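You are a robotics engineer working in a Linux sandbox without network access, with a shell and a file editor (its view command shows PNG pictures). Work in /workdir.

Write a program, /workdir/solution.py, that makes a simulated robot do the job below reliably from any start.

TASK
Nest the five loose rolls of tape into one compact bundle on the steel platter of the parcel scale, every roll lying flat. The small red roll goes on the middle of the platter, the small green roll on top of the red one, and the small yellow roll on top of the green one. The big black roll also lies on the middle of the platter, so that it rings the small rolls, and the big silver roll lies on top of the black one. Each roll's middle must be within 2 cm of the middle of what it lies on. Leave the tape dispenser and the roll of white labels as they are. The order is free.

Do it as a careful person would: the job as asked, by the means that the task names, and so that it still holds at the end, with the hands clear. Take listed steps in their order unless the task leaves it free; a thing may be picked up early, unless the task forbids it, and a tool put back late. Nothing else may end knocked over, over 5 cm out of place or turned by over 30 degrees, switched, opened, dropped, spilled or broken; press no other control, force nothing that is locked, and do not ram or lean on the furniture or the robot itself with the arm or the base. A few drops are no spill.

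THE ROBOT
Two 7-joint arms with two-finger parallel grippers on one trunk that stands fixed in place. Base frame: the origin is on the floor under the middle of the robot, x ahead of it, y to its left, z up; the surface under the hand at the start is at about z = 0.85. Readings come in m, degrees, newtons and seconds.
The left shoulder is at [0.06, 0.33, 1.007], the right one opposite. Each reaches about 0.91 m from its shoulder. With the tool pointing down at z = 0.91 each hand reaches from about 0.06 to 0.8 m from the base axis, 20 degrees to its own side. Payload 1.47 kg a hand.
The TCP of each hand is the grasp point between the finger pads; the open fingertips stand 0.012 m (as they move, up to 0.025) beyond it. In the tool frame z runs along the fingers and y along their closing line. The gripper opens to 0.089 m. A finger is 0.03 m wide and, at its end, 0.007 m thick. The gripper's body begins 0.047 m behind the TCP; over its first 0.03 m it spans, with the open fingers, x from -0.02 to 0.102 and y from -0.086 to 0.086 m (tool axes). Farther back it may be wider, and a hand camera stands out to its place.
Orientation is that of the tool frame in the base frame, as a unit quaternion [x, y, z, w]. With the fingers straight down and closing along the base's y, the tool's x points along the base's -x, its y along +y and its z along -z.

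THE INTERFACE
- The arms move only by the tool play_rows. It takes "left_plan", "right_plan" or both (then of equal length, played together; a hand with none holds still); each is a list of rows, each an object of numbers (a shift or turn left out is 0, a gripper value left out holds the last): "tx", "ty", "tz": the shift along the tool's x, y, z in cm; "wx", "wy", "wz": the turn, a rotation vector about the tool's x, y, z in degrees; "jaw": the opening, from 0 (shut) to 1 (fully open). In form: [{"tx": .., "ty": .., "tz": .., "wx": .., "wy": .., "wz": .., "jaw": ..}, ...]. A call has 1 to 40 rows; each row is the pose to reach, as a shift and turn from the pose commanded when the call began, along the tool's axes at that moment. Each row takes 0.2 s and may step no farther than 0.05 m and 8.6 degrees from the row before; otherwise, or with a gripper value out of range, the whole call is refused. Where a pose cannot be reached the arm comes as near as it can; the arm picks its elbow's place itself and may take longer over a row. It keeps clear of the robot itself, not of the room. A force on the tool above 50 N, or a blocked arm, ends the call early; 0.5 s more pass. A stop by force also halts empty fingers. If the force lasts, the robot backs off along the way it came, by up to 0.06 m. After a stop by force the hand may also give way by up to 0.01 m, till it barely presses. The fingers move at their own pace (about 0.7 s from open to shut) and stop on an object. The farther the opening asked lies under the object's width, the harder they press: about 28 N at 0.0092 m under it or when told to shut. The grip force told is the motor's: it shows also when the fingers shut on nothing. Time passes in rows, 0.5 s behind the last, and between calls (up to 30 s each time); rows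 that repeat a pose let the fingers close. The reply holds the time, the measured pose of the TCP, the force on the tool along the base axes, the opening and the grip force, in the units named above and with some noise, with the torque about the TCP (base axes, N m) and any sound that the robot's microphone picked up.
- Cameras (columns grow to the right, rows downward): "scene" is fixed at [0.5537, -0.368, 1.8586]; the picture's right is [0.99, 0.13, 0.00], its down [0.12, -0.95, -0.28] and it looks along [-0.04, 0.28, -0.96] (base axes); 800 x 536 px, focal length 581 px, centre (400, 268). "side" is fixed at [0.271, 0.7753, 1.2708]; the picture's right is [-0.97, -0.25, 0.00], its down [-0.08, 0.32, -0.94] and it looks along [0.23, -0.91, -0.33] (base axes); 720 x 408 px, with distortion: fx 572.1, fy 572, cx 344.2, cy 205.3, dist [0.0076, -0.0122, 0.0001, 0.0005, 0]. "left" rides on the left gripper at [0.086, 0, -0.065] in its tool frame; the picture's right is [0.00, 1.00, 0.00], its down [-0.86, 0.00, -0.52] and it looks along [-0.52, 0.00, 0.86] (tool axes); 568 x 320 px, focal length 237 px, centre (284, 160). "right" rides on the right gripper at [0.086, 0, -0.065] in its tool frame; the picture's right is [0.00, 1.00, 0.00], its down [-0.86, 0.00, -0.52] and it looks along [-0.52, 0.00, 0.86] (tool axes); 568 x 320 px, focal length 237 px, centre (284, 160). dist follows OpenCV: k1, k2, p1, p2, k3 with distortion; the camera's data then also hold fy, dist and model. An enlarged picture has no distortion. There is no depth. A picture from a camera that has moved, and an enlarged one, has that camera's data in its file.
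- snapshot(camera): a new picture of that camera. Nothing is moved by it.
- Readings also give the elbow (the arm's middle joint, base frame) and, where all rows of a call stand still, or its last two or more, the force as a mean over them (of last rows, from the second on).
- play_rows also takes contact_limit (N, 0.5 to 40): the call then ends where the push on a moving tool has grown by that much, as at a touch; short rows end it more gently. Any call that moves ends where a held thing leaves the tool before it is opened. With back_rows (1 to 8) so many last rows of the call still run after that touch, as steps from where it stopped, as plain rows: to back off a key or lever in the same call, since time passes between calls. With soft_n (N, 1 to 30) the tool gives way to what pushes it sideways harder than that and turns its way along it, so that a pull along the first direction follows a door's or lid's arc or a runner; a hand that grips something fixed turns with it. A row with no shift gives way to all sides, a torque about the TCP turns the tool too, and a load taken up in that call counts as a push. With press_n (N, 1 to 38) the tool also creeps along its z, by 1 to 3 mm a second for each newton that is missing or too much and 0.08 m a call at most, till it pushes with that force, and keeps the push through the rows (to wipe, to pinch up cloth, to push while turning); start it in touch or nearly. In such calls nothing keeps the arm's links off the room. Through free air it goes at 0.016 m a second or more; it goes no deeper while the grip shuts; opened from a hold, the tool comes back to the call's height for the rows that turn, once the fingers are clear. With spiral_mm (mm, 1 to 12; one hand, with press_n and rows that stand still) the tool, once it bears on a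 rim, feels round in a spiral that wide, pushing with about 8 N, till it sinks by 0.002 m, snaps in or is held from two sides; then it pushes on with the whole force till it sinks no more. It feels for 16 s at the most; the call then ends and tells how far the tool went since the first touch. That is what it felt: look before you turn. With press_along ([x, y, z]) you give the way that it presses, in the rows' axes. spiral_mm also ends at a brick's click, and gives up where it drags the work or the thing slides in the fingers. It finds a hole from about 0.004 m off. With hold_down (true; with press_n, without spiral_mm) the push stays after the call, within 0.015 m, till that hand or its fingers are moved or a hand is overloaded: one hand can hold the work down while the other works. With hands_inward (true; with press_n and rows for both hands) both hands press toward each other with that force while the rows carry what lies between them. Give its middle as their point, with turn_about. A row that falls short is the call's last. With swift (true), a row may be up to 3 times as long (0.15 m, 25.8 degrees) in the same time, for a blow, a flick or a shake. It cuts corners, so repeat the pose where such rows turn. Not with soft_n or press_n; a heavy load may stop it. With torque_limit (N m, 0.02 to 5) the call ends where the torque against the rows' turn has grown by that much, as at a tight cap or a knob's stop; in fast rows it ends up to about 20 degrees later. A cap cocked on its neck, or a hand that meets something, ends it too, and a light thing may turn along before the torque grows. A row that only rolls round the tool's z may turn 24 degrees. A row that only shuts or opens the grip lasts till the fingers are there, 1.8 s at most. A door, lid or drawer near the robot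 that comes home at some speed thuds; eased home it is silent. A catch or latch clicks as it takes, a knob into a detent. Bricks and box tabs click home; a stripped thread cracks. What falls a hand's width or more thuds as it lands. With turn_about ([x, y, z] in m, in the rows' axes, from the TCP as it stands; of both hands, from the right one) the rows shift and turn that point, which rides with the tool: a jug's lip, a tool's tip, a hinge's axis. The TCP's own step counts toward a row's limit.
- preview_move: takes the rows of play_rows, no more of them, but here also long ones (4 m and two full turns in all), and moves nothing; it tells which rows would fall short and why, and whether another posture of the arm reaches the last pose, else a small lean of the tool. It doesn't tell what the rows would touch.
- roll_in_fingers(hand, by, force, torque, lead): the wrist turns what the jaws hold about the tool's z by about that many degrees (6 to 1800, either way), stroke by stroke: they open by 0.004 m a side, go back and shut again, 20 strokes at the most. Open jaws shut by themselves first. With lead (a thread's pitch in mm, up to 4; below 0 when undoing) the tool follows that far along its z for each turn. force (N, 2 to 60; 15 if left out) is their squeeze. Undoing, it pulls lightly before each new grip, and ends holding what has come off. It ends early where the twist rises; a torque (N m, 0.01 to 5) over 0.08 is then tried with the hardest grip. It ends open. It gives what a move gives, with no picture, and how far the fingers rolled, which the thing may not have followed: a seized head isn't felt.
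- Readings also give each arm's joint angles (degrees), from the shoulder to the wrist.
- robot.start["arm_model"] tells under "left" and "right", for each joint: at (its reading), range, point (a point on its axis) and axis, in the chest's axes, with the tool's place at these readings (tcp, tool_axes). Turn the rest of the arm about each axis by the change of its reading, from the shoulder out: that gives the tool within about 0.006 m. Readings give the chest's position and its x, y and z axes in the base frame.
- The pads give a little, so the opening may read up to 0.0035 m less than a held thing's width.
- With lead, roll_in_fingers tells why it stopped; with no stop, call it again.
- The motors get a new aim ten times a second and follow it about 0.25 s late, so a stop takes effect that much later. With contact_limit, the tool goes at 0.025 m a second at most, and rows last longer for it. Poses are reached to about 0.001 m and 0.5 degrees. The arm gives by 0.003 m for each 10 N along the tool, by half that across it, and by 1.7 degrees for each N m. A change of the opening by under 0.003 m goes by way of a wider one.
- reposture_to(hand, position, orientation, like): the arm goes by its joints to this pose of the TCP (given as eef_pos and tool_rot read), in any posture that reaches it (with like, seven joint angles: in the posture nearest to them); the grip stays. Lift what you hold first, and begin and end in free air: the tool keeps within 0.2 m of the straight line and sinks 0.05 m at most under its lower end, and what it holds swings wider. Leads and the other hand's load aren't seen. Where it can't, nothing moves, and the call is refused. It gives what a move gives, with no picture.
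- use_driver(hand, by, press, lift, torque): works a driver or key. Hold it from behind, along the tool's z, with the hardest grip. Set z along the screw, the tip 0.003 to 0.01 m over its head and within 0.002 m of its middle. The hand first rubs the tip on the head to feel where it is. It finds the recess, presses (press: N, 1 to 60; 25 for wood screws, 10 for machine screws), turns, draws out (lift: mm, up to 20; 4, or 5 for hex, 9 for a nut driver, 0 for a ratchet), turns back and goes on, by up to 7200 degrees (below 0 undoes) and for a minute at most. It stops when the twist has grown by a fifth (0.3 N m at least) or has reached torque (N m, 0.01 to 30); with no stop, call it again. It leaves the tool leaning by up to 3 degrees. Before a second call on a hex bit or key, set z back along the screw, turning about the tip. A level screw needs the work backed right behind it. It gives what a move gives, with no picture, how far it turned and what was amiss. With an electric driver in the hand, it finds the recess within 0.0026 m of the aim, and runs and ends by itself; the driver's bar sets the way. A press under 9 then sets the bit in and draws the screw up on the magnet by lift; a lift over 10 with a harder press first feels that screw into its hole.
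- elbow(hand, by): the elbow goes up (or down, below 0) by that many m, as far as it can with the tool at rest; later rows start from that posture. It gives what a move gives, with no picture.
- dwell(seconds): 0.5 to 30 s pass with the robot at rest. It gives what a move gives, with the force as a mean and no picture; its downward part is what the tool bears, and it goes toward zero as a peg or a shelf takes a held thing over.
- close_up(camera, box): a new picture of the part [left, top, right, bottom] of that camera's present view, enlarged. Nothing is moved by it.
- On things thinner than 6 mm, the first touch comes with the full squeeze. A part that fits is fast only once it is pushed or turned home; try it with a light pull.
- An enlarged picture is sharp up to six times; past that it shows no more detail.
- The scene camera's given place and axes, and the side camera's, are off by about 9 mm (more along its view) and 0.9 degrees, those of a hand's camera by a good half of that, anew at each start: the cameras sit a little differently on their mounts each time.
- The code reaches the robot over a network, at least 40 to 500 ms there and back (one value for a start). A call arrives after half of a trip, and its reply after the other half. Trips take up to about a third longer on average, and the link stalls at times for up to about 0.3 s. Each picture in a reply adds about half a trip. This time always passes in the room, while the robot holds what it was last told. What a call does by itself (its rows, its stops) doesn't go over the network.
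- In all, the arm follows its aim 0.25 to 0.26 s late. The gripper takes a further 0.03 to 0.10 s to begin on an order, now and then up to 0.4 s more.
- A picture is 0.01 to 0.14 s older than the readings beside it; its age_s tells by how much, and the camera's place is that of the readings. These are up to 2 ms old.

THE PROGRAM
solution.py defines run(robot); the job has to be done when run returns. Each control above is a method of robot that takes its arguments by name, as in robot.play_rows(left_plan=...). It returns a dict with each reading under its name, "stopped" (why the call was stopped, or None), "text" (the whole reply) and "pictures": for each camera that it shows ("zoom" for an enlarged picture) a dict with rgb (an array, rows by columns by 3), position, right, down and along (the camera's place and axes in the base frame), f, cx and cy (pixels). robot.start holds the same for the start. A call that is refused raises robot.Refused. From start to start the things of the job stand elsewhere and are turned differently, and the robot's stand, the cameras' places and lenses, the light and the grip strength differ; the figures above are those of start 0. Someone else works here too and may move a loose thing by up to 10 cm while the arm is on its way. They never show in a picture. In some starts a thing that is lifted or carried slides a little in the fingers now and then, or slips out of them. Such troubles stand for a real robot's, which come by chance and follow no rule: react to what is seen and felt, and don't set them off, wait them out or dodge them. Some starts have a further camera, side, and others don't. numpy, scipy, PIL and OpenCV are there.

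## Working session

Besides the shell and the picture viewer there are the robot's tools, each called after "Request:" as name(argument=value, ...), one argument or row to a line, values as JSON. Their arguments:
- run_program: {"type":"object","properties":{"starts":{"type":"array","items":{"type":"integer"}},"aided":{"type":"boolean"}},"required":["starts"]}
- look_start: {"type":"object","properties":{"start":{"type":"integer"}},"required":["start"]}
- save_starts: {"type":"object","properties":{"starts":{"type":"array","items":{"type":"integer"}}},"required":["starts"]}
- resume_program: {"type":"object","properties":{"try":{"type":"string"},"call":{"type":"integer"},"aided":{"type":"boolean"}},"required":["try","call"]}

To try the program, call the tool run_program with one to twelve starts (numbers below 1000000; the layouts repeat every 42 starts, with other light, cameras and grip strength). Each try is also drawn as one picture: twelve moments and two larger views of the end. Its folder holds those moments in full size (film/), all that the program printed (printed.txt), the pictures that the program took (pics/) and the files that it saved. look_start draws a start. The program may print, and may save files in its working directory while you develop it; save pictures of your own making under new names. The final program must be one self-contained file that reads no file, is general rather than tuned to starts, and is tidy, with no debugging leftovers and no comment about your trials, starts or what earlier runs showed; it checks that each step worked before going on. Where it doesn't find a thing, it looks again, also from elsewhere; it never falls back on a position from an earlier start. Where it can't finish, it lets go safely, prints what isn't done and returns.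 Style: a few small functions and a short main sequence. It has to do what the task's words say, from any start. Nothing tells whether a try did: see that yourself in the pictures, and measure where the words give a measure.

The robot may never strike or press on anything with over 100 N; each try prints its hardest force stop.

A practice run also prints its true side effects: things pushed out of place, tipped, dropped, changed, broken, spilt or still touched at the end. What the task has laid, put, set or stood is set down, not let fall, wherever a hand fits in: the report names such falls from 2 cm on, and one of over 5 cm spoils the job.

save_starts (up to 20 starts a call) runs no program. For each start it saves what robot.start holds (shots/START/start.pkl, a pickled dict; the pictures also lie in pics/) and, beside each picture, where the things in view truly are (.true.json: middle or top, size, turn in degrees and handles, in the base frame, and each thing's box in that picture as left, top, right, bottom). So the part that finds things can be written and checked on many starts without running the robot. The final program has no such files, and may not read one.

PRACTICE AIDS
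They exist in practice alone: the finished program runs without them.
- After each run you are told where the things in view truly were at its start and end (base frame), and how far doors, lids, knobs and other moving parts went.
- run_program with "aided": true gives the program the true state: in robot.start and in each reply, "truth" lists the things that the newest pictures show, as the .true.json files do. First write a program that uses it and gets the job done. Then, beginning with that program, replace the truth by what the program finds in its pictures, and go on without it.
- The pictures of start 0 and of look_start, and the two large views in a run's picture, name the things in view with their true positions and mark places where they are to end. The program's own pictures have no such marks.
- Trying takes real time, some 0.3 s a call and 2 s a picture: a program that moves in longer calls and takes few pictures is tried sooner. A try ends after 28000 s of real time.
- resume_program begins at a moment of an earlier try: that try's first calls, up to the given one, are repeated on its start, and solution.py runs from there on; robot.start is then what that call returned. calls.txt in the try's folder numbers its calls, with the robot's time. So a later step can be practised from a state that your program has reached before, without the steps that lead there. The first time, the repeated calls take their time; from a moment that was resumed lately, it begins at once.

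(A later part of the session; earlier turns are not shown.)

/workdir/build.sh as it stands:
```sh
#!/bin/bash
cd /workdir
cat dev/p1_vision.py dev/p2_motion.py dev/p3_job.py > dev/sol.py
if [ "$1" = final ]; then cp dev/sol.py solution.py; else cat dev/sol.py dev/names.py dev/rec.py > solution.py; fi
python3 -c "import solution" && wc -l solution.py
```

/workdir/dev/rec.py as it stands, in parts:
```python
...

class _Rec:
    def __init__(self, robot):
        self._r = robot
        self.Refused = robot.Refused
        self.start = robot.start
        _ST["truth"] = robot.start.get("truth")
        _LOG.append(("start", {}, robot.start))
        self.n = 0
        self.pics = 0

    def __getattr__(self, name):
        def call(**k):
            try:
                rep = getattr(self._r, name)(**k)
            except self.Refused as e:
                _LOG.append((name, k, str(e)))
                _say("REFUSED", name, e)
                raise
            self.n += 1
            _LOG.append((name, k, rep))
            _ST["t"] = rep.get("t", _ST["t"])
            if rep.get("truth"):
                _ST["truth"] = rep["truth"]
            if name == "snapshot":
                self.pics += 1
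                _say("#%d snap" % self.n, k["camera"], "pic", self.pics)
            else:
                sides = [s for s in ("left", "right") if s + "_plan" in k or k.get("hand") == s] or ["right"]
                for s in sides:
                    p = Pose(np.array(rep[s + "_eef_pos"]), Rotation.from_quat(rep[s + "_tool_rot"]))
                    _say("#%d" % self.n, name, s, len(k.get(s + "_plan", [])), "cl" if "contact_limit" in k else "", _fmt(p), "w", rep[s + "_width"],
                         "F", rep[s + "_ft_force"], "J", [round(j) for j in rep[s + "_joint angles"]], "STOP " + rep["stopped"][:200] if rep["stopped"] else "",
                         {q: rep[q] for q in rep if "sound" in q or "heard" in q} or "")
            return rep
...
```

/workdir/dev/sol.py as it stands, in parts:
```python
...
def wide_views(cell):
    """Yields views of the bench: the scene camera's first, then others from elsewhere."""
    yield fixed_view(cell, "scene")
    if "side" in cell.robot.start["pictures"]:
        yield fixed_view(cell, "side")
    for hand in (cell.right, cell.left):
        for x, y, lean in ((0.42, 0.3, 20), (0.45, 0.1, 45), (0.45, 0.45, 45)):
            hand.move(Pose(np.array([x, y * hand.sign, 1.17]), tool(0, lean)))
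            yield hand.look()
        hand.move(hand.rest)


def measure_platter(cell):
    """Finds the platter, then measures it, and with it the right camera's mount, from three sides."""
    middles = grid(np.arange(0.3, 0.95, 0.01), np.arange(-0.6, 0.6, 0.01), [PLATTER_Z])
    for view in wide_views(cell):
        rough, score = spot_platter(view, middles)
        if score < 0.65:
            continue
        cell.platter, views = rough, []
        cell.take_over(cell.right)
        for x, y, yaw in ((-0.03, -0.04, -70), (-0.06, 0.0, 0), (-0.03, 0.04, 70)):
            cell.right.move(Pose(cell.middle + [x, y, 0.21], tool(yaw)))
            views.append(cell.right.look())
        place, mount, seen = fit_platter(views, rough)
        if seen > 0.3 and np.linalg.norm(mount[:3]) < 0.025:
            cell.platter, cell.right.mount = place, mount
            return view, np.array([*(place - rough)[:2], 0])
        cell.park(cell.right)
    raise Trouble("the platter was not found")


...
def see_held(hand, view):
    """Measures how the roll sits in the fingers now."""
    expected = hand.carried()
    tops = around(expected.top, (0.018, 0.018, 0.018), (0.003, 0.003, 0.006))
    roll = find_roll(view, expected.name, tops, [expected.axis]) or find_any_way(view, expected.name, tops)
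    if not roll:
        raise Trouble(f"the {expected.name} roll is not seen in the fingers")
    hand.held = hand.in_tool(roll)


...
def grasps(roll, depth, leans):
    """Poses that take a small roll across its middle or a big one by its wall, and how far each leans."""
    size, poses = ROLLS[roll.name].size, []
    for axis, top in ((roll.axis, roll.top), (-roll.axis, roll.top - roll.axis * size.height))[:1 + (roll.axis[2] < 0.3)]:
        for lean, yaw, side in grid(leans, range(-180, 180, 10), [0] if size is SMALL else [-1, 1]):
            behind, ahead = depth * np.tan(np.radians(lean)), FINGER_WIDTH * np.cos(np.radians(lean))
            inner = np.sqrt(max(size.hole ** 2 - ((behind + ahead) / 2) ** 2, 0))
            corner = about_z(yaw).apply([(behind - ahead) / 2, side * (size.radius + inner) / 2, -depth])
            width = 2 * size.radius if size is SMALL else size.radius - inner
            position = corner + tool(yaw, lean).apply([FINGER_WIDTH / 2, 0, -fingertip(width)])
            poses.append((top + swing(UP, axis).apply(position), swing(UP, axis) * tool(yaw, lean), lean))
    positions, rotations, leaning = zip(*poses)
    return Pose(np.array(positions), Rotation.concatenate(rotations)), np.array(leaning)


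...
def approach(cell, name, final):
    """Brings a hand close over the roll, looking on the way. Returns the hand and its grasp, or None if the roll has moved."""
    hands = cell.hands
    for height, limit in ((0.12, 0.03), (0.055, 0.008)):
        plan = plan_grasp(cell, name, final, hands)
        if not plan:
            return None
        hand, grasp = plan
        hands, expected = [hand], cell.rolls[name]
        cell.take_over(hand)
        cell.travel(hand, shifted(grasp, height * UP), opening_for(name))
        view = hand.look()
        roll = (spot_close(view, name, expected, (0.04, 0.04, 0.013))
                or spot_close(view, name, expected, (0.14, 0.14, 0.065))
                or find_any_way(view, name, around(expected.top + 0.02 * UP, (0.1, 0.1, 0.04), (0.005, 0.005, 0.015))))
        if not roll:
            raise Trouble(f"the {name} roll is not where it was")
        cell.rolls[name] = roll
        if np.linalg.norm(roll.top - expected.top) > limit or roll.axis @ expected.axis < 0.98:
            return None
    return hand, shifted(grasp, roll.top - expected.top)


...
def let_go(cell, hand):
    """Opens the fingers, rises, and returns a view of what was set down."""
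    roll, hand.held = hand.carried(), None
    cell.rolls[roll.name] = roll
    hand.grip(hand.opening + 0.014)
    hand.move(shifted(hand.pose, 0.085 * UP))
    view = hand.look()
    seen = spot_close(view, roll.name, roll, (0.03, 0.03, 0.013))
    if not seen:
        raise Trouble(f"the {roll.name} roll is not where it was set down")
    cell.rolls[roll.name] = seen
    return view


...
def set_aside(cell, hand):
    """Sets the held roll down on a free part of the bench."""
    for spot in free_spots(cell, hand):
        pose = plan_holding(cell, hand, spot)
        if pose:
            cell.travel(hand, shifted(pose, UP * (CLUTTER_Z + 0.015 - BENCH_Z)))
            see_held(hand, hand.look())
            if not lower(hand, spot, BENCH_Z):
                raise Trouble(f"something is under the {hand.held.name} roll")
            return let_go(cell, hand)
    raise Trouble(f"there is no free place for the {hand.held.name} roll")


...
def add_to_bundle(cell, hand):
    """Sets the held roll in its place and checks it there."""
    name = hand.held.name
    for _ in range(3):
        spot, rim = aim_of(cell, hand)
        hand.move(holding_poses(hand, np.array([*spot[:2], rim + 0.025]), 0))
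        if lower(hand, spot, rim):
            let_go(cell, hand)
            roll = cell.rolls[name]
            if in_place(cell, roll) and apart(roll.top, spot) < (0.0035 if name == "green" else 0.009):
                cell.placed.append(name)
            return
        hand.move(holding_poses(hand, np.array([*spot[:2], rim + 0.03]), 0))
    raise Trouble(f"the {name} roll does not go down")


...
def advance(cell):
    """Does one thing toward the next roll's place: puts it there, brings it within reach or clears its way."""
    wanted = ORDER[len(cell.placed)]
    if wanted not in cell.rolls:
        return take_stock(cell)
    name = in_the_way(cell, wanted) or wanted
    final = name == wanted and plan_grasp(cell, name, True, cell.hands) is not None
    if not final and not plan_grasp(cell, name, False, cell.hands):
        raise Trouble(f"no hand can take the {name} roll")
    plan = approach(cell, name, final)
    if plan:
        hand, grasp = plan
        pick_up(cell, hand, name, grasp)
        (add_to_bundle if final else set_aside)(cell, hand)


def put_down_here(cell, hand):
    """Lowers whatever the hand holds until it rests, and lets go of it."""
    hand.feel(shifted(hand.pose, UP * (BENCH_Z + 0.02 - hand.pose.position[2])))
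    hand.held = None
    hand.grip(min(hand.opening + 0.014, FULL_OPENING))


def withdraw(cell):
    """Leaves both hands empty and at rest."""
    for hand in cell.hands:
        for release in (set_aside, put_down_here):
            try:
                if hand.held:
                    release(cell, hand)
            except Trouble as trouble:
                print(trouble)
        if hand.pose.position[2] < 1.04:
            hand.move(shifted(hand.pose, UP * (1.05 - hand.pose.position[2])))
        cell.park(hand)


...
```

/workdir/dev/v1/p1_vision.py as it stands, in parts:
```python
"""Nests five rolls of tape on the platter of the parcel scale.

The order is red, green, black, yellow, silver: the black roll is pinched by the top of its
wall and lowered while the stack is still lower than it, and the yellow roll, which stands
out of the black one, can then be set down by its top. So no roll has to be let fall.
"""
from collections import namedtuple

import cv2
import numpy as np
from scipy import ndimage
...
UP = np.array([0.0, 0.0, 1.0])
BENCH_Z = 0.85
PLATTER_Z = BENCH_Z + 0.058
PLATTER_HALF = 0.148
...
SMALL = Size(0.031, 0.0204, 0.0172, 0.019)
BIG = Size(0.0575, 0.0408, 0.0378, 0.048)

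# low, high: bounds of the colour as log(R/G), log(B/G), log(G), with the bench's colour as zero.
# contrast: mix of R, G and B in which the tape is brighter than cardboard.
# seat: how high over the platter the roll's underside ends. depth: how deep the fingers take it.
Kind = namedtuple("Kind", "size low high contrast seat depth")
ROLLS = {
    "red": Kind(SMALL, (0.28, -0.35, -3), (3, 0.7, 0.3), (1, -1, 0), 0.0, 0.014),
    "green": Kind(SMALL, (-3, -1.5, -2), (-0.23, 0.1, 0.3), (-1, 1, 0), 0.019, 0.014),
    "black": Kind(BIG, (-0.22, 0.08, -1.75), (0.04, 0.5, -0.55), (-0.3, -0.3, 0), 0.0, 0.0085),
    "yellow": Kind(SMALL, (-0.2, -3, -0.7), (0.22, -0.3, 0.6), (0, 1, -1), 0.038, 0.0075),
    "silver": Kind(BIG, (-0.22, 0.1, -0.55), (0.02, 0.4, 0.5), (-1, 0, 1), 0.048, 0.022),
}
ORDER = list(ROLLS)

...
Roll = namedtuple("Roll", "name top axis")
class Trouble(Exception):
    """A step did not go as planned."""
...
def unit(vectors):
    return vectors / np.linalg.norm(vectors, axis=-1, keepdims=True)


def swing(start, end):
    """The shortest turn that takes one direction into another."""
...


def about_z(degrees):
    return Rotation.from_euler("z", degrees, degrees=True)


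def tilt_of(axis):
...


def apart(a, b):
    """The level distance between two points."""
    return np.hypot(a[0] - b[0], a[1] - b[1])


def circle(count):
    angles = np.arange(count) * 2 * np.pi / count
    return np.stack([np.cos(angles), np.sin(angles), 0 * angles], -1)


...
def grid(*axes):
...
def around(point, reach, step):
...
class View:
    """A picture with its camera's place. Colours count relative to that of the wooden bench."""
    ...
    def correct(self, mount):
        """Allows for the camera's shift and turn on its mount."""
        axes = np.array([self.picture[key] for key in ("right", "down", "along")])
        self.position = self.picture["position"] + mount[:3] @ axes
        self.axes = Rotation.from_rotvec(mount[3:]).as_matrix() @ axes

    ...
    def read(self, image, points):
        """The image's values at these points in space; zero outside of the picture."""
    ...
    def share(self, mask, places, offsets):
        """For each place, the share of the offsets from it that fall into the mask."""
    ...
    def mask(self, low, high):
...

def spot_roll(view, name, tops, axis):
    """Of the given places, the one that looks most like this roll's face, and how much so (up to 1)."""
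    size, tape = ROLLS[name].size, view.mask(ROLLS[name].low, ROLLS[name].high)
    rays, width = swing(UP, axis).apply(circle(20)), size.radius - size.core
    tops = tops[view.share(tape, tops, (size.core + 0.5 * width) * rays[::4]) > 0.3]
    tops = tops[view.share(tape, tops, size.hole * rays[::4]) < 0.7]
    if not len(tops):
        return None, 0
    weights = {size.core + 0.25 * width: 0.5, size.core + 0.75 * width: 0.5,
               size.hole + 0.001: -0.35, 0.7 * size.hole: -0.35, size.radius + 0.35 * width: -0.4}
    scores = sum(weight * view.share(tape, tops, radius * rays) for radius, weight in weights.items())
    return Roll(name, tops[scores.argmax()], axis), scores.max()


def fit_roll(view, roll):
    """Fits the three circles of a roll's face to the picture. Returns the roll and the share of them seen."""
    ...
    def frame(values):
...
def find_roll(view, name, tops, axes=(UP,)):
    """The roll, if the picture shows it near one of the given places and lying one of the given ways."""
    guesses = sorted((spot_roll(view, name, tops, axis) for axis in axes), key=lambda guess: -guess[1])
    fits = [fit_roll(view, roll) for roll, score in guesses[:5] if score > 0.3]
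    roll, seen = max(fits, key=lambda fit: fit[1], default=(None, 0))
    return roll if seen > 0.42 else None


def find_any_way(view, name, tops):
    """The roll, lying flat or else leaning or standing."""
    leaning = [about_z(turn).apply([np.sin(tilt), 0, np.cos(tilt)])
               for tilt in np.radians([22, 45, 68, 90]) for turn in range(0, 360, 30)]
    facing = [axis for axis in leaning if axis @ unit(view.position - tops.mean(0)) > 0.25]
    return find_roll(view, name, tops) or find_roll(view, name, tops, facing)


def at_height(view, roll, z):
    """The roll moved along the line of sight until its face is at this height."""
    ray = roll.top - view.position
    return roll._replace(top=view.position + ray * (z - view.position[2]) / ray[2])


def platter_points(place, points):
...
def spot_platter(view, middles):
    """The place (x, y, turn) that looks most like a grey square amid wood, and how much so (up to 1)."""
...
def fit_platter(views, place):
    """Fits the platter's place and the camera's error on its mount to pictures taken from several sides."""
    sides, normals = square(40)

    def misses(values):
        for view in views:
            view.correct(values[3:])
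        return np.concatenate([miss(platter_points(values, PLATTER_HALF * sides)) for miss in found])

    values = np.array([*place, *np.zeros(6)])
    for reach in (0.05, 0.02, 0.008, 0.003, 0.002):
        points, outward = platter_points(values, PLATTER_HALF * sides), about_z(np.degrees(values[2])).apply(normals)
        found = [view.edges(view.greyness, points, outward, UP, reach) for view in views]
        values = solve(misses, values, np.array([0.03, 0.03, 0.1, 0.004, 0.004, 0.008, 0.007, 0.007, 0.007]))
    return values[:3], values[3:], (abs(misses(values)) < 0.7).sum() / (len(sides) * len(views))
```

```bash
cd /workdir; python3 - <<'EOF'
s=open('dev/p1_vision.py').read()
s=s.replace('''"""Nests five rolls of tape on the platter of the parcel scale.

The order is red, green, black, yellow, silver: the black roll is pinched by the top of its
wall and lowered while the stack is still lower than it, and the yellow roll, which stands
out of the black one, can then be set down by its top. So no roll has to be let fall.
"""
from collections import namedtuple
''','''"""Nests five rolls of tape on the platter of the parcel scale.

The order is red, green, black, yellow, silver: the black roll is pinched by the top of its
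wall and lowered while the stack is still lower than it, and the yellow roll, which stands
out of the black one, can then be lowered by its top. So the fingers go down with every roll.
The right hand builds the bundle; a roll that it cannot take well is first brought nearer.
"""
from collections import namedtuple
from itertools import takewhile
''')
a=s.index('# low, high: bounds'); b=s.index('ORDER = list')
s=s[:a]+'''# low, high: bounds of the colour as log(R/G), log(B/G), log(G), with the bench's colour as zero.
# contrast: mix of R, G and B in which the tape is brighter than cardboard.
# base: the roll that it is to lie on. seat: the height of its underside there.
Kind = namedtuple("Kind", "size low high contrast base seat")
ROLLS = {
    "red": Kind(SMALL, (0.28, -0.35, -3), (3, 0.7, 0.3), (1, -1, 0), None, PLATTER_Z),
    "green": Kind(SMALL, (-3, -1.5, -2), (-0.23, 0.1, 0.3), (-1, 1, 0), "red", PLATTER_Z + SMALL.height),
    "black": Kind(BIG, (-0.22, 0.08, -1.75), (0.04, 0.5, -0.55), (-0.3, -0.3, 0), None, PLATTER_Z),
    "yellow": Kind(SMALL, (-0.2, -3, -1.2), (0.22, -0.3, 0.6), (0, 1, -1), "green", PLATTER_Z + 2 * SMALL.height),
    "silver": Kind(BIG, (-0.22, 0.1, -0.55), (0.02, 0.4, 0.5), (-1, 0, 1), "black", PLATTER_Z + BIG.height),
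}
'''+s[b:]
s=s.replace('''def about_z(degrees):
    return Rotation.from_euler("z", degrees, degrees=True)
''','''def about(axis, degrees):
    return Rotation.from_rotvec(np.multiply.outer(degrees, axis), degrees=True)


def about_z(degrees):
    return about(UP, degrees)
''')
s=s.replace('''def circle(count):''','''def underside(roll):
    return roll.top[2] - ROLLS[roll.name].size.height


def circle(count):''')
a=s.index('def find_any_way'); b=s.index('def at_height')
s=s[:a]+'''def find_near(view, roll, reach):
    """The roll, if the picture shows it within reach (x, y, z) of where it is expected."""
    found = find_roll(view, roll.name, around(roll.top, reach, (0.004, 0.004, 0.009)), [roll.axis])
    if not found:
        found, seen = fit_roll(view, roll)
        return found if seen > 0.5 else None
    return found


def find_any_way(view, name, middle, reach):
    """The roll within reach (x, y, z) of a point, lying flat or else leaning or standing."""
    kind = ROLLS[name]
    step = (kind.size.radius - kind.size.core) / 2
    tops = around(middle, reach, (step, step, 0.016))
    ring = swing(UP, unit(view.position - middle)).apply(circle(12))
    tape = view.mask(kind.low, kind.high)
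    tops = tops[view.share(tape, tops, (kind.size.core + step) * ring) > 0.1]
    leaning = [about_z(turn).apply([np.sin(tilt), 0, np.cos(tilt)])
               for tilt in np.radians([22, 45, 68, 90]) for turn in range(0, 360, 30)]
    facing = [axis for axis in leaning if axis @ unit(view.position - middle) > 0.2]
    return find_roll(view, name, tops) or find_roll(view, name, tops, facing)


'''+s[b:]
s=s.replace('''def spot_roll(view, name, tops, axis):
    """Of the given places, the one that looks most like this roll's face, and how much so (up to 1)."""
    size, tape = ROLLS[name].size, view.mask(ROLLS[name].low, ROLLS[name].high)
''','''def spot_roll(view, tape, name, tops, axis):
    """Of the given places, the one that looks most like this roll's face, and how much so (up to 1)."""
    size = ROLLS[name].size
''')
s=s.replace('''    guesses = sorted((spot_roll(view, name, tops, axis) for axis in axes), key=lambda guess: -guess[1])
''','''    tape = view.mask(ROLLS[name].low, ROLLS[name].high)
    guesses = sorted((spot_roll(view, tape, name, tops, axis) for axis in axes), key=lambda guess: -guess[1])
''')
open('dev/p1_vision.py','w').write(s)
EOF
cat > dev/p2_motion.py <<'EOF'


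# ---------------------------------------------------------------- the hands

FULL_OPENING = 0.089
FINGER_WIDTH = 0.03
ARM_LENGTHS = (0.298, 0.351)
FINGERS_DOWN = about([1, 0, 0], 180)
YAWS = np.arange(-180.0, 180.0, 10.0)

# A pose of the tool. The rotation may be a stack of rotations, with as many positions.
Pose = namedtuple("Pose", "position rotation")


def tool(yaw, lean=0.0):
    """Fingers down and the camera toward yaw, then the fingertips swung toward yaw by lean."""
    return about_z(yaw) * about([0, -1, 0], lean) * FINGERS_DOWN


def fingertip(opening):
    """How far the fingertips, which move on an arc, stand beyond the TCP."""
    return np.sqrt(0.055 ** 2 - (opening / 2 - 0.009) ** 2) - 0.03


def shifted(pose, shift):
    return Pose(pose.position + shift, pose.rotation)


def coordinates(pose):
    """A pose as position, lean and yaw. Straight lines in these keep the last joint off its stop."""
    lean = swing(-UP, pose.rotation.apply(UP))
    x_axis = (lean.inv() * pose.rotation).apply([1, 0, 0])
    return np.array([*pose.position, *lean.as_rotvec()[:2], np.arctan2(x_axis[1], x_axis[0])])


def poses_at(rows):
    return Pose(rows[:, :3], Rotation.from_rotvec(rows[:, 3:] * [1, 1, 0]) * tool(np.degrees(rows[:, 5])))


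def spaced(knots, step=0.045):
    """Coordinates a row apart, on straight lines from the first knot through the others."""
    legs = np.diff(knots, axis=0)
    lengths = np.maximum(np.linalg.norm(legs[:, :3], axis=1) / step, np.linalg.norm(legs[:, 3:], axis=1) / 0.13)
    marks = np.concatenate([[0], np.cumsum(np.ceil(lengths - 1e-6))])
    return np.array([np.interp(np.arange(max(marks[-1], 1) + 1), marks, column) for column in np.transpose(knots)]).T


def gripper_balls(opening):
    """Balls (x, y, z, radius) in the tool frame that fill the gripper and its camera."""
    half, tip = opening / 2, fingertip(opening)
    finger = [(x, half + 0.0035, tip - 0.004, 0.004) for x in (-0.011, 0, 0.011)]
    finger += [(x, half + 0.0065, tip - back, 0.007) for x in (-0.008, 0.008) for back in (0.019, 0.035)]
    finger += [(0, half + 0.015, tip - 0.052, 0.014), (0, half + 0.032, tip - 0.07, 0.014)]
    body = [(0, 0.03, -0.062, 0.023), (0, 0.018, -0.1, 0.035)]
    middle = [(0, 0, -0.062, 0.023), (0, 0, -0.15, 0.045), (0, 0, -0.2, 0.045), (0, 0, -0.25, 0.045),
              (-0.042, 0, -0.098, 0.023), (0.055, 0, -0.108, 0.01), (0.09, 0, -0.083, 0.022)]
    side = np.array(finger + body)
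    return np.vstack([side, side * [1, -1, 1, 1], middle])


class Hand:
    """One arm with its gripper and camera."""

    def __init__(self, robot, side):
        self.robot, self.side = robot, side
        self.sign = 1 if side == "left" else -1
        self.shoulder = np.array([0.06, 0.33 * self.sign, 1.007])
        self.rest = Pose(np.array([0.24, 0.5 * self.sign, 1.1]), tool(0))
        self.bench = View(robot.start["pictures"][side]).bench
        self.mount = np.zeros(6)
        self.held = None
        self.note(robot.start)

    def note(self, reply):
        self.pose = Pose(np.array(reply[self.side + "_eef_pos"]), Rotation.from_quat(reply[self.side + "_tool_rot"]))
        self.opening = reply[self.side + "_width"]

    def command(self, control, **arguments):
        """Calls a control of the robot, watches over the held roll, and tells whether the call was stopped."""
        try:
            reply = control(**arguments)
        except self.robot.Refused as refusal:
            raise Trouble(f"refused: {refusal}")
        self.note(reply)
        if self.held and (self.opening < 0.012 or "left the tool" in (reply["stopped"] or "")):
            name, self.held = self.held.name, None
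            raise Trouble(f"the {name} roll left the fingers")
        return bool(reply["stopped"])

    def play(self, rows, **options):
        return self.command(self.robot.play_rows, **{self.side + "_plan": rows}, **options)

    def follow(self, knots, opening=None, **options):
        """Moves through the given coordinates and tells whether it was stopped on the way."""
        route = poses_at(spaced([coordinates(self.pose), *knots])[1:])
        for first in range(0, len(route.position), 20):
            back = self.pose.rotation.inv()
            shifts = back.apply(route.position[first:first + 20] - self.pose.position) * 100
            turns = (back * route.rotation[first:first + 20]).as_rotvec(degrees=True)
            rows = [dict(zip(("tx", "ty", "tz", "wx", "wy", "wz"), map(float, row))) for row in np.hstack([shifts, turns])]
            if opening is not None:
                rows[0]["jaw"] = opening / FULL_OPENING
            if self.play(rows, **options):
                return True
        return False

    def sweep(self, knots, opening=None):
        """Moves through free air."""
        if self.follow(knots, opening):
            raise Trouble(f"the {self.side} hand was stopped on its way")
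        if np.linalg.norm(self.pose.position - knots[-1][:3]) > 0.015:
            raise Trouble(f"the {self.side} hand fell short")

    def move(self, pose):
        self.sweep(self.within_reach(spaced([coordinates(self.pose), coordinates(pose)])[1:]))

    def feel(self, pose, force=4.0):
        """Moves slowly and tells whether something was touched."""
        return self.follow([coordinates(pose)], contact_limit=force)

    def grip(self, opening):
        self.play([{"jaw": min(opening / FULL_OPENING, 1.0)}])

    def unwind(self):
        """Goes to the rest pose with the elbow up and the wrist in the middle of its range."""
        self.command(self.robot.reposture_to, hand=self.side, position=self.rest.position.tolist(),
                     orientation=self.rest.rotation.as_quat().tolist(), like=[0, 0, 0, 90, 0, 90, 0])

    def look(self):
        return View(self.robot.snapshot(camera=self.side)["pictures"][self.side], self.bench, self.mount)

    def hold(self, roll):
        back = self.pose.rotation.inv()
        self.held = Roll(roll.name, back.apply(roll.top - self.pose.position), back.apply(roll.axis))

    def carried(self):
        """The held roll in the base frame."""
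        turn = self.pose.rotation
        return Roll(self.held.name, self.pose.position + turn.apply(self.held.top), turn.apply(self.held.axis))

    def lowest_tip(self, pose):
        """The height of the lowest corner of the fingertips."""
        corners = grid([-FINGER_WIDTH / 2, FINGER_WIDTH / 2], [-self.opening / 2, self.opening / 2], [fingertip(self.opening)])
        return (pose.position + pose.rotation.apply(corners))[:, 2].min()

    def wrists(self, poses):
        """For a stack of poses: the wrist joint as seen from the shoulder, and whether the hand is twisted too far."""
        axes = poses.rotation.as_matrix()
        along = axes[:, :, 2]
        last = poses.position - 0.247 * along - self.shoulder
        outward = unit(last - along * (last * along).sum(1, keepdims=True))
        twist = np.degrees(np.arccos(np.clip((outward * axes[:, :, 0]).sum(1), -1, 1)))
        return last - 0.076 * outward, twist > np.where(along[:, 2] < -0.94, 125, 50)

    def spare(self, poses):
        """For a stack of poses: how much farther the arm could stretch; below zero where it does not get there."""
        wrists, twisted = self.wrists(poses)
        span = np.linalg.norm(wrists, axis=1)
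        return np.where(twisted | (span < 0.18), -1, sum(ARM_LENGTHS) - span)

    def within_reach(self, rows):
        """The coordinates, drawn level toward the shoulder where the arm is too short for them."""
        wrists, _ = self.wrists(poses_at(rows))
        level = np.linalg.norm(wrists[:, :2], axis=1)
        excess = np.maximum(level - np.sqrt((sum(ARM_LENGTHS) - 0.003) ** 2 - wrists[:, 2] ** 2), 0)
        return rows - np.pad(wrists[:, :2] * (excess / level)[:, None], [(0, 0), (0, 4)])

    def balls(self, poses, opening):
        """For a stack of poses: middles and radii of balls that fill the gripper, the forearm and the held roll."""
        local = gripper_balls(opening)
        if self.held:
            size = ROLLS[self.held.name].size
            rim = swing(-UP, self.held.axis).apply(circle(12) * size.radius + UP * size.height) + self.held.top
            local = np.vstack([local, np.c_[rim, np.zeros(12)]])
        middles = poses.position[:, None] + np.einsum("nij,kj->nki", poses.rotation.as_matrix(), local[:, :3])
        wrists, _ = self.wrists(poses)
        span = np.linalg.norm(wrists, axis=1, keepdims=True)
        inward = -wrists / span
        upper, fore = ARM_LENGTHS
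        cosine = np.clip((fore ** 2 + span ** 2 - upper ** 2) / (2 * fore * span), -1, 1)
        to_elbow = cosine * inward + np.sqrt(1 - cosine ** 2) * unit(UP - inward * inward[:, 2:])
        forearm = self.shoulder + wrists[:, None] + to_elbow[:, None] * np.array([0, 0.08, 0.16])[:, None]
        return np.hstack([middles, forearm]), np.concatenate([local[:, 3], [0.06] * 3])


# ---------------------------------------------------------------- the workplace

# The scale and the shelf over it as boxes (lower and upper corner), from the middle of the platter.
FIXTURES = np.array([
    [(-0.156, -0.156, -0.1), (0.165, 0.156, -0.018)],
    [(-0.15, -0.15, -0.1), (0.15, 0.15, 0.0)],
    [(-0.016, -0.178, -0.1), (0.016, 0.178, -0.046)],
    [(0.148, -0.118, -0.1), (0.23, 0.118, 0.22)],
    [(0.2, -2.0, 0.48), (0.8, 2.0, 0.6)],
])
CLUTTER_Z = BENCH_Z + 0.075
MARGIN = 0.025
NOWHERE = np.array([9.0, 9.0, 0.0])


def outside(excess):
    """The signed distance from a solid, given by how much a point exceeds each of its bounds."""
    return np.linalg.norm(np.maximum(excess, 0), axis=-1) + np.minimum(excess.max(-1), 0)


def gap_to_roll(points, roll):
    size = ROLLS[roll.name].size
    offsets = points - (roll.top - roll.axis * size.height / 2)
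    height = offsets @ roll.axis
    radius = np.linalg.norm(offsets - height[..., None] * roll.axis, axis=-1)
    wall = abs(radius - (size.radius + size.hole) / 2) - (size.radius - size.hole) / 2
    return outside(np.stack([wall, abs(height) - size.height / 2], -1))


def nearness(gaps):
    """A cost that grows as the gaps along the last axis fall below the margin."""
    return ((np.maximum(MARGIN - gaps, 0) / MARGIN) ** 2).sum(-1)


class Cell:
    """What is known of the workplace."""

    def __init__(self, robot):
        self.robot = robot
        self.left, self.right = self.hands = Hand(robot, "left"), Hand(robot, "right")
        self.platter = NOWHERE
        self.scene_shift = np.zeros(3)
        self.rolls = {}
        self.placed = []
        self.missed = []
        self.clutter = cKDTree([NOWHERE[:2]])
        self.bare = np.zeros((0, 4))

    @property
    def middle(self):
        return platter_points(self.platter, np.zeros(3))

    def on_platter(self, points):
        return about_z(-np.degrees(self.platter[2])).apply((points - self.middle).reshape(-1, 3)).reshape(points.shape)

    def gaps(self, points, but=()):
        """How far points are from the scale, the shelf and the rolls."""
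        local = self.on_platter(points)
        gaps = [outside(np.maximum(low - local, local - high)) for low, high in FIXTURES]
        return np.min(gaps + [gap_to_roll(points, roll) for roll in self.rolls.values() if roll.name not in but], axis=0)

    def clutter_gaps(self, points):
        """How far points are from the other things on the bench, whose shapes are known only roughly."""
        level = self.clutter.query(points[..., :2], distance_upper_bound=0.1)[0]
        return outside(np.stack([np.minimum(level, 0.1) - 0.007, points[..., 2] - CLUTTER_Z], -1))

    def best_pose(self, hand, poses, opening, rise, but=(), extra=0.0):
        """The cost and the best of a stack of poses, to be come at from a rise. The cost is infinite if none will do."""
        costs = extra + 0.15 * (hand.pose.rotation.inv() * poses.rotation).magnitude()
        for stage in (poses, shifted(poses, rise)):
            middles, radii = hand.balls(stage, opening)
            gaps, spare = self.gaps(middles, but) - radii, hand.spare(stage)
            costs = costs + nearness(np.minimum(gaps, self.clutter_gaps(middles) - radii)) + 50 * np.maximum(0.025 - spare, 0)
            costs[(np.minimum(gaps, middles[..., 2] - radii - BENCH_Z).min(1) < -0.003) | (spare < 0.003)] = np.inf
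        return costs.min(), Pose(poses.position[costs.argmin()], poses.rotation[costs.argmin()])

    def crowding(self, hand, rows, opening, lifts):
        """For each lift and each row of coordinates: how near the hand is to anything."""
        middles, radii = hand.balls(poses_at(rows), opening)
        middles = middles + np.multiply.outer(lifts, UP)[:, None, None]
        return nearness(np.min([self.gaps(middles), self.clutter_gaps(middles), middles[..., 2] - BENCH_Z], axis=0) - radii)

    def way(self, hand, goal, opening, pull):
        """The cost and the coordinates of a way that clears everything; a held roll stays low, so it has no far to fall."""
        ends = np.array([coordinates(hand.pose), coordinates(goal)])
        pulled = ends - pull * np.eye(6)[0] * (ends[:, :1] > 0.5)
        rows = spaced([ends[0], *pulled, ends[1]], 0.03)
        if hand.held:
            rows[1:-1, 2] = ends[:, 2].min()
        rows, lifts = hand.within_reach(rows), np.arange(0, 0.17, 0.01)
        needed = rows[:, 2] + lifts[(self.crowding(hand, rows, opening, lifts) + 4 * lifts[:, None]).argmin(0)]
        distance = abs(np.subtract.outer(range(len(rows)), range(len(rows))))
        rows[:, 2] = (needed - 0.03 * np.maximum(distance - 1, 0)).max(1)
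        rows = hand.within_reach(rows)
        return self.crowding(hand, rows, opening, [0]).sum() + 10 * pull, np.vstack([rows, hand.within_reach(ends[1:])])

    def travel(self, hand, goal, opening=None):
        """Takes a hand to a pose, with the other hand out of its way."""
        if goal is not hand.rest:
            self.park(self.left if hand is self.right else self.right)
        ways = [self.way(hand, goal, max(hand.opening, opening or 0), pull) for pull in (0, 0.08, 0.16)]
        hand.sweep(min(ways, key=lambda way: way[0])[1], opening)

    def park(self, hand):
        if np.linalg.norm(hand.pose.position - hand.rest.position) > 0.03:
            self.travel(hand, hand.rest)
EOF
cat > dev/p3_job.py <<'EOF'


# ---------------------------------------------------------------- finding things

def fixed_view(cell, camera):
    picture = cell.robot.snapshot(camera=camera)["pictures"][camera]
    return View(dict(picture, position=picture["position"] + (cell.scene_shift if camera == "scene" else 0)))


def wide_views(cell):
    """Yields views of the bench: the scene camera's first, then others from elsewhere."""
    for hand in cell.hands:
        cell.park(hand)
    for camera in ("scene", "side"):
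        if camera in cell.robot.start["pictures"]:
            yield fixed_view(cell, camera)
    for hand in (cell.right, cell.left):
        for x, y, yaw, lean in ((0.42, 0.3, 0, 20), (0.45, 0.3, -40, 45), (0.45, 0.3, 40, 45), (0.5, 0.05, -60, 10)):
            cell.travel(hand, Pose(np.array([x, y * hand.sign, 1.17]), tool(yaw * hand.sign, lean)), FULL_OPENING)
            yield hand.look()


def measure_platter(cell):
    """Finds the platter, then measures it, and with it the right camera's mount, from three sides."""
    middles, pitch = grid(np.arange(0.3, 0.95, 0.01), np.arange(-0.6, 0.6, 0.01), [PLATTER_Z]), about([0, -1, 0], 14)
    for view in wide_views(cell):
        rough, score = spot_platter(view, middles)
        if score < 0.65:
            continue
        views = []
        for offset, yaw in (([-0.02, 0.04, 0.21], 70), ([-0.05, 0.0, 0.21], 0), ([-0.02, -0.04, 0.21], -70)):
            cell.travel(cell.right, Pose(platter_points(rough, np.zeros(3)) + pitch.apply(offset), pitch * tool(yaw)))
            views.append(cell.right.look())
        place, mount, seen = fit_platter(views, rough)
        if seen > 0.3 and np.linalg.norm(mount[:3]) < 0.025:
            cell.platter, cell.right.mount = place, mount
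            cell.scene_shift = np.array([*(place - rough)[:2], 0]) * (view.position[2] > 1.5)
            return
    raise Trouble("the platter was not found")


def settle(cell, view, roll, slack):
    """A roll that lies about flat and within slack of the bench, the platter or its seat, put exactly there."""
    if roll and tilt_of(roll.axis) < 6:
        height = ROLLS[roll.name].size.height
        over_platter = abs(cell.on_platter(at_height(view, roll, PLATTER_Z + height).top))[:2].max() < PLATTER_HALF
        for level in (PLATTER_Z, ROLLS[roll.name].seat) if over_platter else (BENCH_Z,):
            if abs(underside(roll) - level) < (0.005 if over_platter else slack):
                return at_height(view, roll, level + height)._replace(axis=UP)
    return roll


def spot_on_bench(cell, view, name):
    """The roll, if a view from afar shows it lying flat on the bench."""
    tops = grid(np.arange(0.12, 1.12, 0.005), np.arange(-0.65, 0.8, 0.005), [BENCH_Z + ROLLS[name].size.height])
    roll = find_roll(view, name, tops)
    roll = roll and settle(cell, view, roll._replace(axis=UP), 0.08)
    return roll if roll and abs(cell.on_platter(roll.top))[:2].max() > PLATTER_HALF else None


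def search(cell, name):
    """Looks for a roll, however it lies, from one place after another."""
    for view in wide_views(cell):
        roll = (spot_on_bench(cell, view, name)
                or find_any_way(view, name, np.array([0.62, 0.05, BENCH_Z + 0.06]), (0.48, 0.72, 0.05)))
        if roll:
            return roll
    raise Trouble(f"the {name} roll was not found")


def map_bench(cell, view):
    """Notes where the bench is not seen to be free, and how much free room lies around each point of it."""
    step = 0.01
    xs, ys = np.arange(0.1, 1.2, step), np.arange(-0.7, 0.95, step)
    points = grid(xs, ys, [BENCH_Z]).reshape(len(xs), len(ys), 3)
    wood = ndimage.binary_opening(view.read(view.wood(), points), iterations=2)
    labels, _ = ndimage.label(wood)
    outline = cv2.convexHull(np.argwhere(labels == np.bincount(labels[wood], minlength=1).argmax())[:, ::-1].astype(np.int32))
    bench = cv2.fillConvexPoly(np.zeros(wood.shape, np.uint8), outline, 1) > 0
    rays = (view.position - points) / (view.position[2] - BENCH_Z)
    known = np.min([cell.gaps(points + rays * z) for z in (0.01, 0.03, 0.05, 0.12, 0.2, 0.27)], axis=0) < 0.018
    unseen = ~view.read(np.ones(view.greyness.shape, bool), points)
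    clutter = ndimage.binary_opening(bench & ~wood & ~known, np.ones((3, 3))) | unseen
    cell.clutter = cKDTree(points[clutter][:, :2])
    cell.bare = np.c_[points.reshape(-1, 3), ndimage.distance_transform_edt(bench & ~clutter).ravel() * step]


def see_held(hand, view):
    """Measures how the roll sits in the fingers now."""
    expected = hand.carried()
    roll = find_near(view, expected, (0.018, 0.018, 0.018)) or find_any_way(view, expected.name, expected.top, (0.035,) * 3)
    if not roll:
        raise Trouble(f"the {expected.name} roll is not seen in the fingers")
    hand.hold(roll)


def in_place(cell, roll):
    """Whether a roll lies flat at its own height of the bundle, near the middle of the platter and of its base."""
    if not roll:
        return False
    base = cell.rolls.get(ROLLS[roll.name].base)
    return (tilt_of(roll.axis) < 5 and abs(underside(roll) - ROLLS[roll.name].seat) < 0.005
            and apart(roll.top, base.top if base else cell.middle) < (0.004 if roll.name == "green" else 0.014))


def check_bundle(cell, view):
    """Makes sure that the placed rolls on which nothing lies yet are still in place."""
    for name in set(cell.placed) - {ROLLS[name].base for name in cell.placed}:
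        roll = find_near(view, cell.rolls[name], (0.012, 0.012, 0))
        if not in_place(cell, roll):
            raise Trouble(f"the {name} roll is no longer in place")


def inspect_platter(cell, missing=()):
    """Looks down on the platter for the missing rolls, and keeps as placed only the rolls that still are."""
    cell.travel(cell.right, Pose(cell.middle + [-0.04, 0, 0.19], tool(0, 22)), FULL_OPENING)
    view = cell.right.look()
    for name in [*missing, *reversed(cell.placed)]:
        known = cell.rolls.pop(name, None)
        covered = known and any(apart(other.top, known.top) < 0.05 and other.top[2] > known.top[2] + 0.012
                                for other in cell.rolls.values())
        roll = known and find_near(view, known, (0.012, 0.012, 0))
        roll = roll or (known if covered else find_any_way(view, name, cell.middle + 0.04 * UP, (0.22, 0.22, 0.082)))
        if roll:
            cell.rolls[name] = settle(cell, view, roll, 0.014)
    cell.placed = list(takewhile(lambda name: in_place(cell, cell.rolls.get(name)), cell.placed))


def take_stock(cell):
    """Finds out anew where the rolls are and where the bench is free."""
    view = next(wide_views(cell))
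    loose = {name: spot_on_bench(cell, view, name) for name in ORDER if name not in cell.placed}
    cell.rolls = {name: roll for name, roll in (cell.rolls | loose).items() if roll}
    if cell.placed or not all(loose.values()):
        inspect_platter(cell, [name for name in loose if not loose[name]])
    map_bench(cell, view)


# ---------------------------------------------------------------- handling a roll

def opening_for(name):
    return 0.084 if ROLLS[name].size is SMALL else 0.05


def grasps(roll, depth, leans):
    """Poses that take a small roll across its middle or a big one by its wall, and how far each leans."""
    size = ROLLS[roll.name].size
    lean, yaw, side = grid(leans, YAWS, [0] if size is SMALL else [-1, 1]).T
    behind, ahead = depth * np.tan(np.radians(lean)), FINGER_WIDTH * np.cos(np.radians(lean))
    inner = np.sqrt(np.maximum(size.hole ** 2 - ((behind + ahead) / 2) ** 2, 0))
    width = 2 * size.radius + 0 * lean if size is SMALL else size.radius - inner
    along = np.maximum((behind - ahead) / 2, -0.009 if size is SMALL else -FINGER_WIDTH)
    corner = about_z(yaw).apply(np.c_[along, side * (size.radius + inner) / 2, 0 * lean - depth])
    positions = corner + tool(yaw, lean).apply(np.c_[0 * lean + FINGER_WIDTH / 2, 0 * lean, -fingertip(width)])
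    return Pose(roll.top + swing(UP, roll.axis).apply(positions), swing(UP, roll.axis) * tool(yaw, lean)), lean


def plan_grasp(cell, roll, final, hands):
    """The best hand and pose to take a roll, or None. The final grasp is the right hand's, and nearly upright."""
    small = ROLLS[roll.name].size is SMALL
    if final and (cell.right not in hands or tilt_of(roll.axis) > 8):
        return None
    leans = [12 if small else 0] + ([] if final else [22, 32, 42, 50, 57])
    depths = [0.013] if small or (final and roll.name == "black") else [0.02]
    if apart(roll.top, cell.middle) < 0.08:
        depths.append(0.008)
    options = []
    for depth in depths:
        poses, lean = grasps(roll, depth, leans)
        extra = lean / 30 - 200 * depth + sum((missed.inv() * poses.rotation).magnitude() < 0.5 for missed in cell.missed[-3:])
        options += [(*cell.best_pose(hand, poses, opening_for(roll.name), 0.025 * roll.axis, [roll.name], extra), hand)
                    for hand in ([cell.right] if final else hands)]
    cost, pose, hand = min(options, key=lambda option: option[0])
    return (hand, pose) if cost < np.inf else None


def approach(cell, hand, name, grasp):
    """Brings a hand over its grasp and looks. Returns the corrected grasp, or None if the roll lies too far off."""
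    expected = cell.rolls[name]
    cell.travel(hand, shifted(grasp, 0.025 * expected.axis + 0.05 * UP), opening_for(name))
    view = hand.look()
    roll = find_near(view, expected, (0.04, 0.04, 0.01))
    if not roll:
        hand.move(shifted(hand.pose, 0.07 * UP))
        view = hand.look()
        roll = find_any_way(view, name, expected.top + 0.016 * UP, (0.15, 0.15, 0.05))
    if not roll:
        raise Trouble(f"the {name} roll is not where it was")
    roll = cell.rolls[name] = settle(cell, view, roll, 0.016)
    if np.linalg.norm(roll.top - expected.top) < 0.01 and roll.axis @ expected.axis > 0.995:
        return shifted(grasp, roll.top - expected.top)


def pick_up(cell, hand, name, grasp):
    """Feels its way down to the grasp, closes the fingers and lifts. Tells whether the hand has the roll."""
    roll = cell.rolls[name]
    if not any(hand.feel(shifted(grasp, rise * roll.axis), 6) for rise in (0.025, 0.005, 0.0)):
        hand.grip(0.0)
        low, high = (0.056, 0.066) if ROLLS[name].size is SMALL else (0.016, 0.034)
        if low < hand.opening < high:
            hand.hold(cell.rolls.pop(name))
            hand.move(shifted(hand.pose, MARGIN * UP))
            see_held(hand, hand.look())
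            return True
        hand.grip(opening_for(name))
    cell.missed.append(grasp.rotation)
    hand.move(shifted(grasp, 0.025 * roll.axis))
    return False


def holding(hand, spot, turns=0.0):
    """The pose or poses in which the held roll lies level with its underside on the spot, turned by so many degrees."""
    rotations = about_z(turns) * swing(hand.carried().axis, UP) * hand.pose.rotation
    return Pose(spot + UP * ROLLS[hand.held.name].size.height - rotations.apply(hand.held.top), rotations)


def plan_holding(cell, hand, spot, aside=np.zeros(3)):
    """The best pose to have the held roll over the spot, or beside it by a shift in the tool's axes; or None."""
    poses = holding(hand, spot, YAWS)
    cost, pose = cell.best_pose(hand, shifted(poses, poses.rotation.apply(aside) * [1, 1, 0]), hand.opening + 0.014, -0.01 * UP)
    return pose if cost < np.inf else None


def lower(hand, spot, rim):
    """Lowers the held roll past the rim till it rests, or till the fingertips are at the rim. Tells whether it got there."""
    def at(level):
        return holding(hand, np.array([*spot[:2], level]))

    hand.move(at(rim + 0.012))
    see_held(hand, hand.look())
    floor = max(spot[2] - 0.012, spot[2] + rim + 0.001 - hand.lowest_tip(at(spot[2])))
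    if not any(hand.feel(at(level)) for level in [rim + 0.005, *np.arange(rim - 0.008, floor + 0.006, -0.014), floor]):
        return True
    limit = max(floor, spot[2]) + (0.0035 if spot[2] > BENCH_Z else 0.012)
    if underside(hand.carried()) > limit:
        see_held(hand, hand.look())
    return underside(hand.carried()) < limit


def let_go(cell, hand):
    """Opens the fingers, rises, and looks at what was set down."""
    roll, hand.held = hand.carried(), None
    hand.grip(hand.opening + 0.014)
    hand.move(shifted(hand.pose, 0.03 * UP))
    hand.move(shifted(hand.pose, 0.04 * UP))
    view = hand.look()
    seen = settle(cell, view, find_near(view, roll, (0.02, 0.02, 0.01)), 0.016)
    cell.rolls[roll.name] = seen or roll
    if not seen:
        raise Trouble(f"the {roll.name} roll is not where it was set down")


def free_spots(cell, roll):
    """Yields places on the bench, roomy and near ones first, from which the right hand can take the roll."""
    size = ROLLS[roll.name].size
    for margin in (0.05, 0.03, 0.015):
        spots = cell.bare[cell.bare[:, 3] > size.radius + margin, :3]
        spots = spots[np.linalg.norm((spots - cell.right.shoulder)[:, :2], axis=1) < 0.72 - margin]
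        spots = spots[cell.gaps(spots + 0.01 * UP) > size.radius + margin]
        for spot in spots[np.argsort(np.linalg.norm(spots - roll.top, axis=1))][:400:10]:
            if plan_grasp(cell, Roll(roll.name, spot + size.height * UP, UP), True, cell.hands):
                yield spot


def set_aside(cell, hand):
    """Sets the held roll down on a free part of the bench."""
    for spot in free_spots(cell, hand.carried()):
        pose = plan_holding(cell, hand, spot + 0.012 * UP)
        if pose:
            cell.travel(hand, shifted(pose, 0.013 * UP))
            if not lower(hand, spot, BENCH_Z):
                raise Trouble(f"something is under the {hand.held.name} roll")
            return let_go(cell, hand)
    raise Trouble(f"there is no free place for the {hand.held.name} roll")


def bring_over(cell, hand, point, aside=np.zeros(3)):
    pose = plan_holding(cell, hand, point + MARGIN * UP, aside)
    if not pose:
        raise Trouble(f"the {hand.held.name} roll cannot be brought to the bundle")
    cell.travel(hand, pose)


def add_to_bundle(cell, hand):
    """Checks the bundle, sets the held roll in its place and checks it there."""
    name = hand.held.name
    tops = np.array([cell.rolls[placed].top for placed in cell.placed[-2:]] or [cell.middle])
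    spot, rim = np.array([*tops.mean(0)[:2], ROLLS[name].seat]), tops[-1, 2]
    over = np.array([*spot[:2], rim])
    if cell.placed:
        small = ROLLS[name].size is SMALL
        bring_over(cell, hand, over, np.array([-0.045, 0, 0] if small else [-0.02, 0.11 * np.sign(hand.held.top[1]), 0]))
        view = hand.look()
        see_held(hand, view)
        check_bundle(cell, view)
    for _ in range(3):
        bring_over(cell, hand, over)
        if lower(hand, spot, rim):
            let_go(cell, hand)
            if not in_place(cell, cell.rolls[name]):
                raise Trouble(f"the {name} roll does not lie right")
            return cell.placed.append(name)
        hand.move(shifted(hand.pose, UP * (rim + 0.012 - underside(hand.carried()))))
    if cell.placed:
        cell.placed.pop()
    raise Trouble(f"the {name} roll does not go down")


# ---------------------------------------------------------------- the job

def in_the_way(cell, name):
    """The loose rolls that lie on the named one or where the bundle is to be, the highest first."""
    def overlaps(roll, point, radius):
        return apart(roll.top, point) < ROLLS[roll.name].size.radius + radius

    wanted = cell.rolls[name]
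    loose = sorted((roll for roll in cell.rolls.values() if roll.name not in cell.placed), key=lambda roll: -roll.top[2])
    return [roll for roll in loose if roll is not wanted
            and (overlaps(roll, cell.middle, BIG.radius + 0.02)
                 or overlaps(roll, wanted.top, ROLLS[name].size.radius - 0.005) and roll.top[2] > wanted.top[2])]


def next_move(cell):
    """The roll to take next, whether it goes straight to the bundle, and the hand and grasp for it."""
    name = ORDER[len(cell.placed)]
    if name not in cell.rolls:
        cell.rolls[name] = search(cell, name)
    blocking = in_the_way(cell, name)
    choices = [(roll, False) for roll in blocking] + [(cell.rolls[name], final) for final in (True, False)[bool(blocking):]]
    for roll, final in choices:
        plan = plan_grasp(cell, roll, final, cell.hands)
        if plan:
            return roll.name, final, *plan
    if cell.placed and apart(cell.rolls[name].top, cell.middle) < 0.12:
        cell.placed.pop()
    raise Trouble(f"no hand can take the {name} roll")


def nest_rolls(cell):
    """Builds the bundle from however things lie now."""
    if cell.platter is NOWHERE:
        measure_platter(cell)
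    take_stock(cell)
    for _ in range(25):
        if cell.placed == ORDER:
            break
        name, final, hand, grasp = next_move(cell)
        grasp = approach(cell, hand, name, grasp)
        if grasp and pick_up(cell, hand, name, grasp):
            (add_to_bundle if final else set_aside)(cell, hand)
    inspect_platter(cell)
    if cell.placed != ORDER:
        raise Trouble("the bundle is not complete")


def put_down_here(hand):
    """Lowers whatever the hand holds until it rests, and lets go of it."""
    hand.held = None
    hand.feel(shifted(hand.pose, UP * (BENCH_Z - hand.lowest_tip(hand.pose))))
    hand.grip(hand.opening + 0.014)


def attempt(step, *arguments):
    """Does a step and tells whether it worked."""
    try:
        step(*arguments)
    except Trouble as trouble:
        print(trouble)
        return False
    return True


def withdraw(cell):
    """Leaves both hands empty and at rest."""
    for hand in cell.hands:
        if hand.held:
            attempt(set_aside, cell, hand)
        if hand.held:
            attempt(put_down_here, hand)
        if not attempt(cell.park, hand) and hand.pose.position[2] > 1.05:
            attempt(hand.unwind)


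def run(robot):
    cell = Cell(robot)
    for hand in cell.hands:
        attempt(hand.unwind)
    for _ in range(12):
        done = attempt(nest_rolls, cell)
        withdraw(cell)
        if done:
            print("All five rolls are nested on the platter.")
            return
    print("Not done. Not in place: " + ", ".join(name for name in ORDER if name not in cell.placed))
EOF
cat > dev/names.py <<'EOF'

_LOUD = "measure_platter approach pick_up lower let_go set_aside add_to_bundle withdraw take_stock search inspect_platter check_bundle put_down_here"
_QUIET = "spot_platter fit_platter spot_on_bench map_bench find_near find_any_way next_move"
EOF
python3 - <<'EOF'
s=open('/workdir/dev/rec.py').read()
s=s.replace('''_LOG.append((name, k, rep))''','''_LOG.append((name, k, _strip(rep)))''')
s=s.replace('''_LOG.append(("start", {}, robot.start))''','''_LOG.append(("start", {}, _strip(robot.start)))''')
s=s.replace('''class _Rec:''','''def _strip(rep):
    rep = dict(rep)
    rep["pictures"] = {c: {k: v for k, v in p.items() if k != "rgb"} for c, p in (rep.get("pictures") or {}).items()}
    return rep


class _Rec:''')
s=s.replace('''"J", [round(j) for j in rep[s + "_joint angles"]], "STOP " + rep["stopped"][:200] if rep["stopped"] else "",''','''"J", [round(j) for j in rep[s + "_joint angles"]], "ez", round(rep[s + "_elbow"][2], 2), "STOP " + rep["stopped"].split(":", 1)[-1][:45] if rep["stopped"] else "",''')
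open('/workdir/dev/rec.py','w').write(s)
EOF
./build.sh
```

```text
1098 solution.py
```

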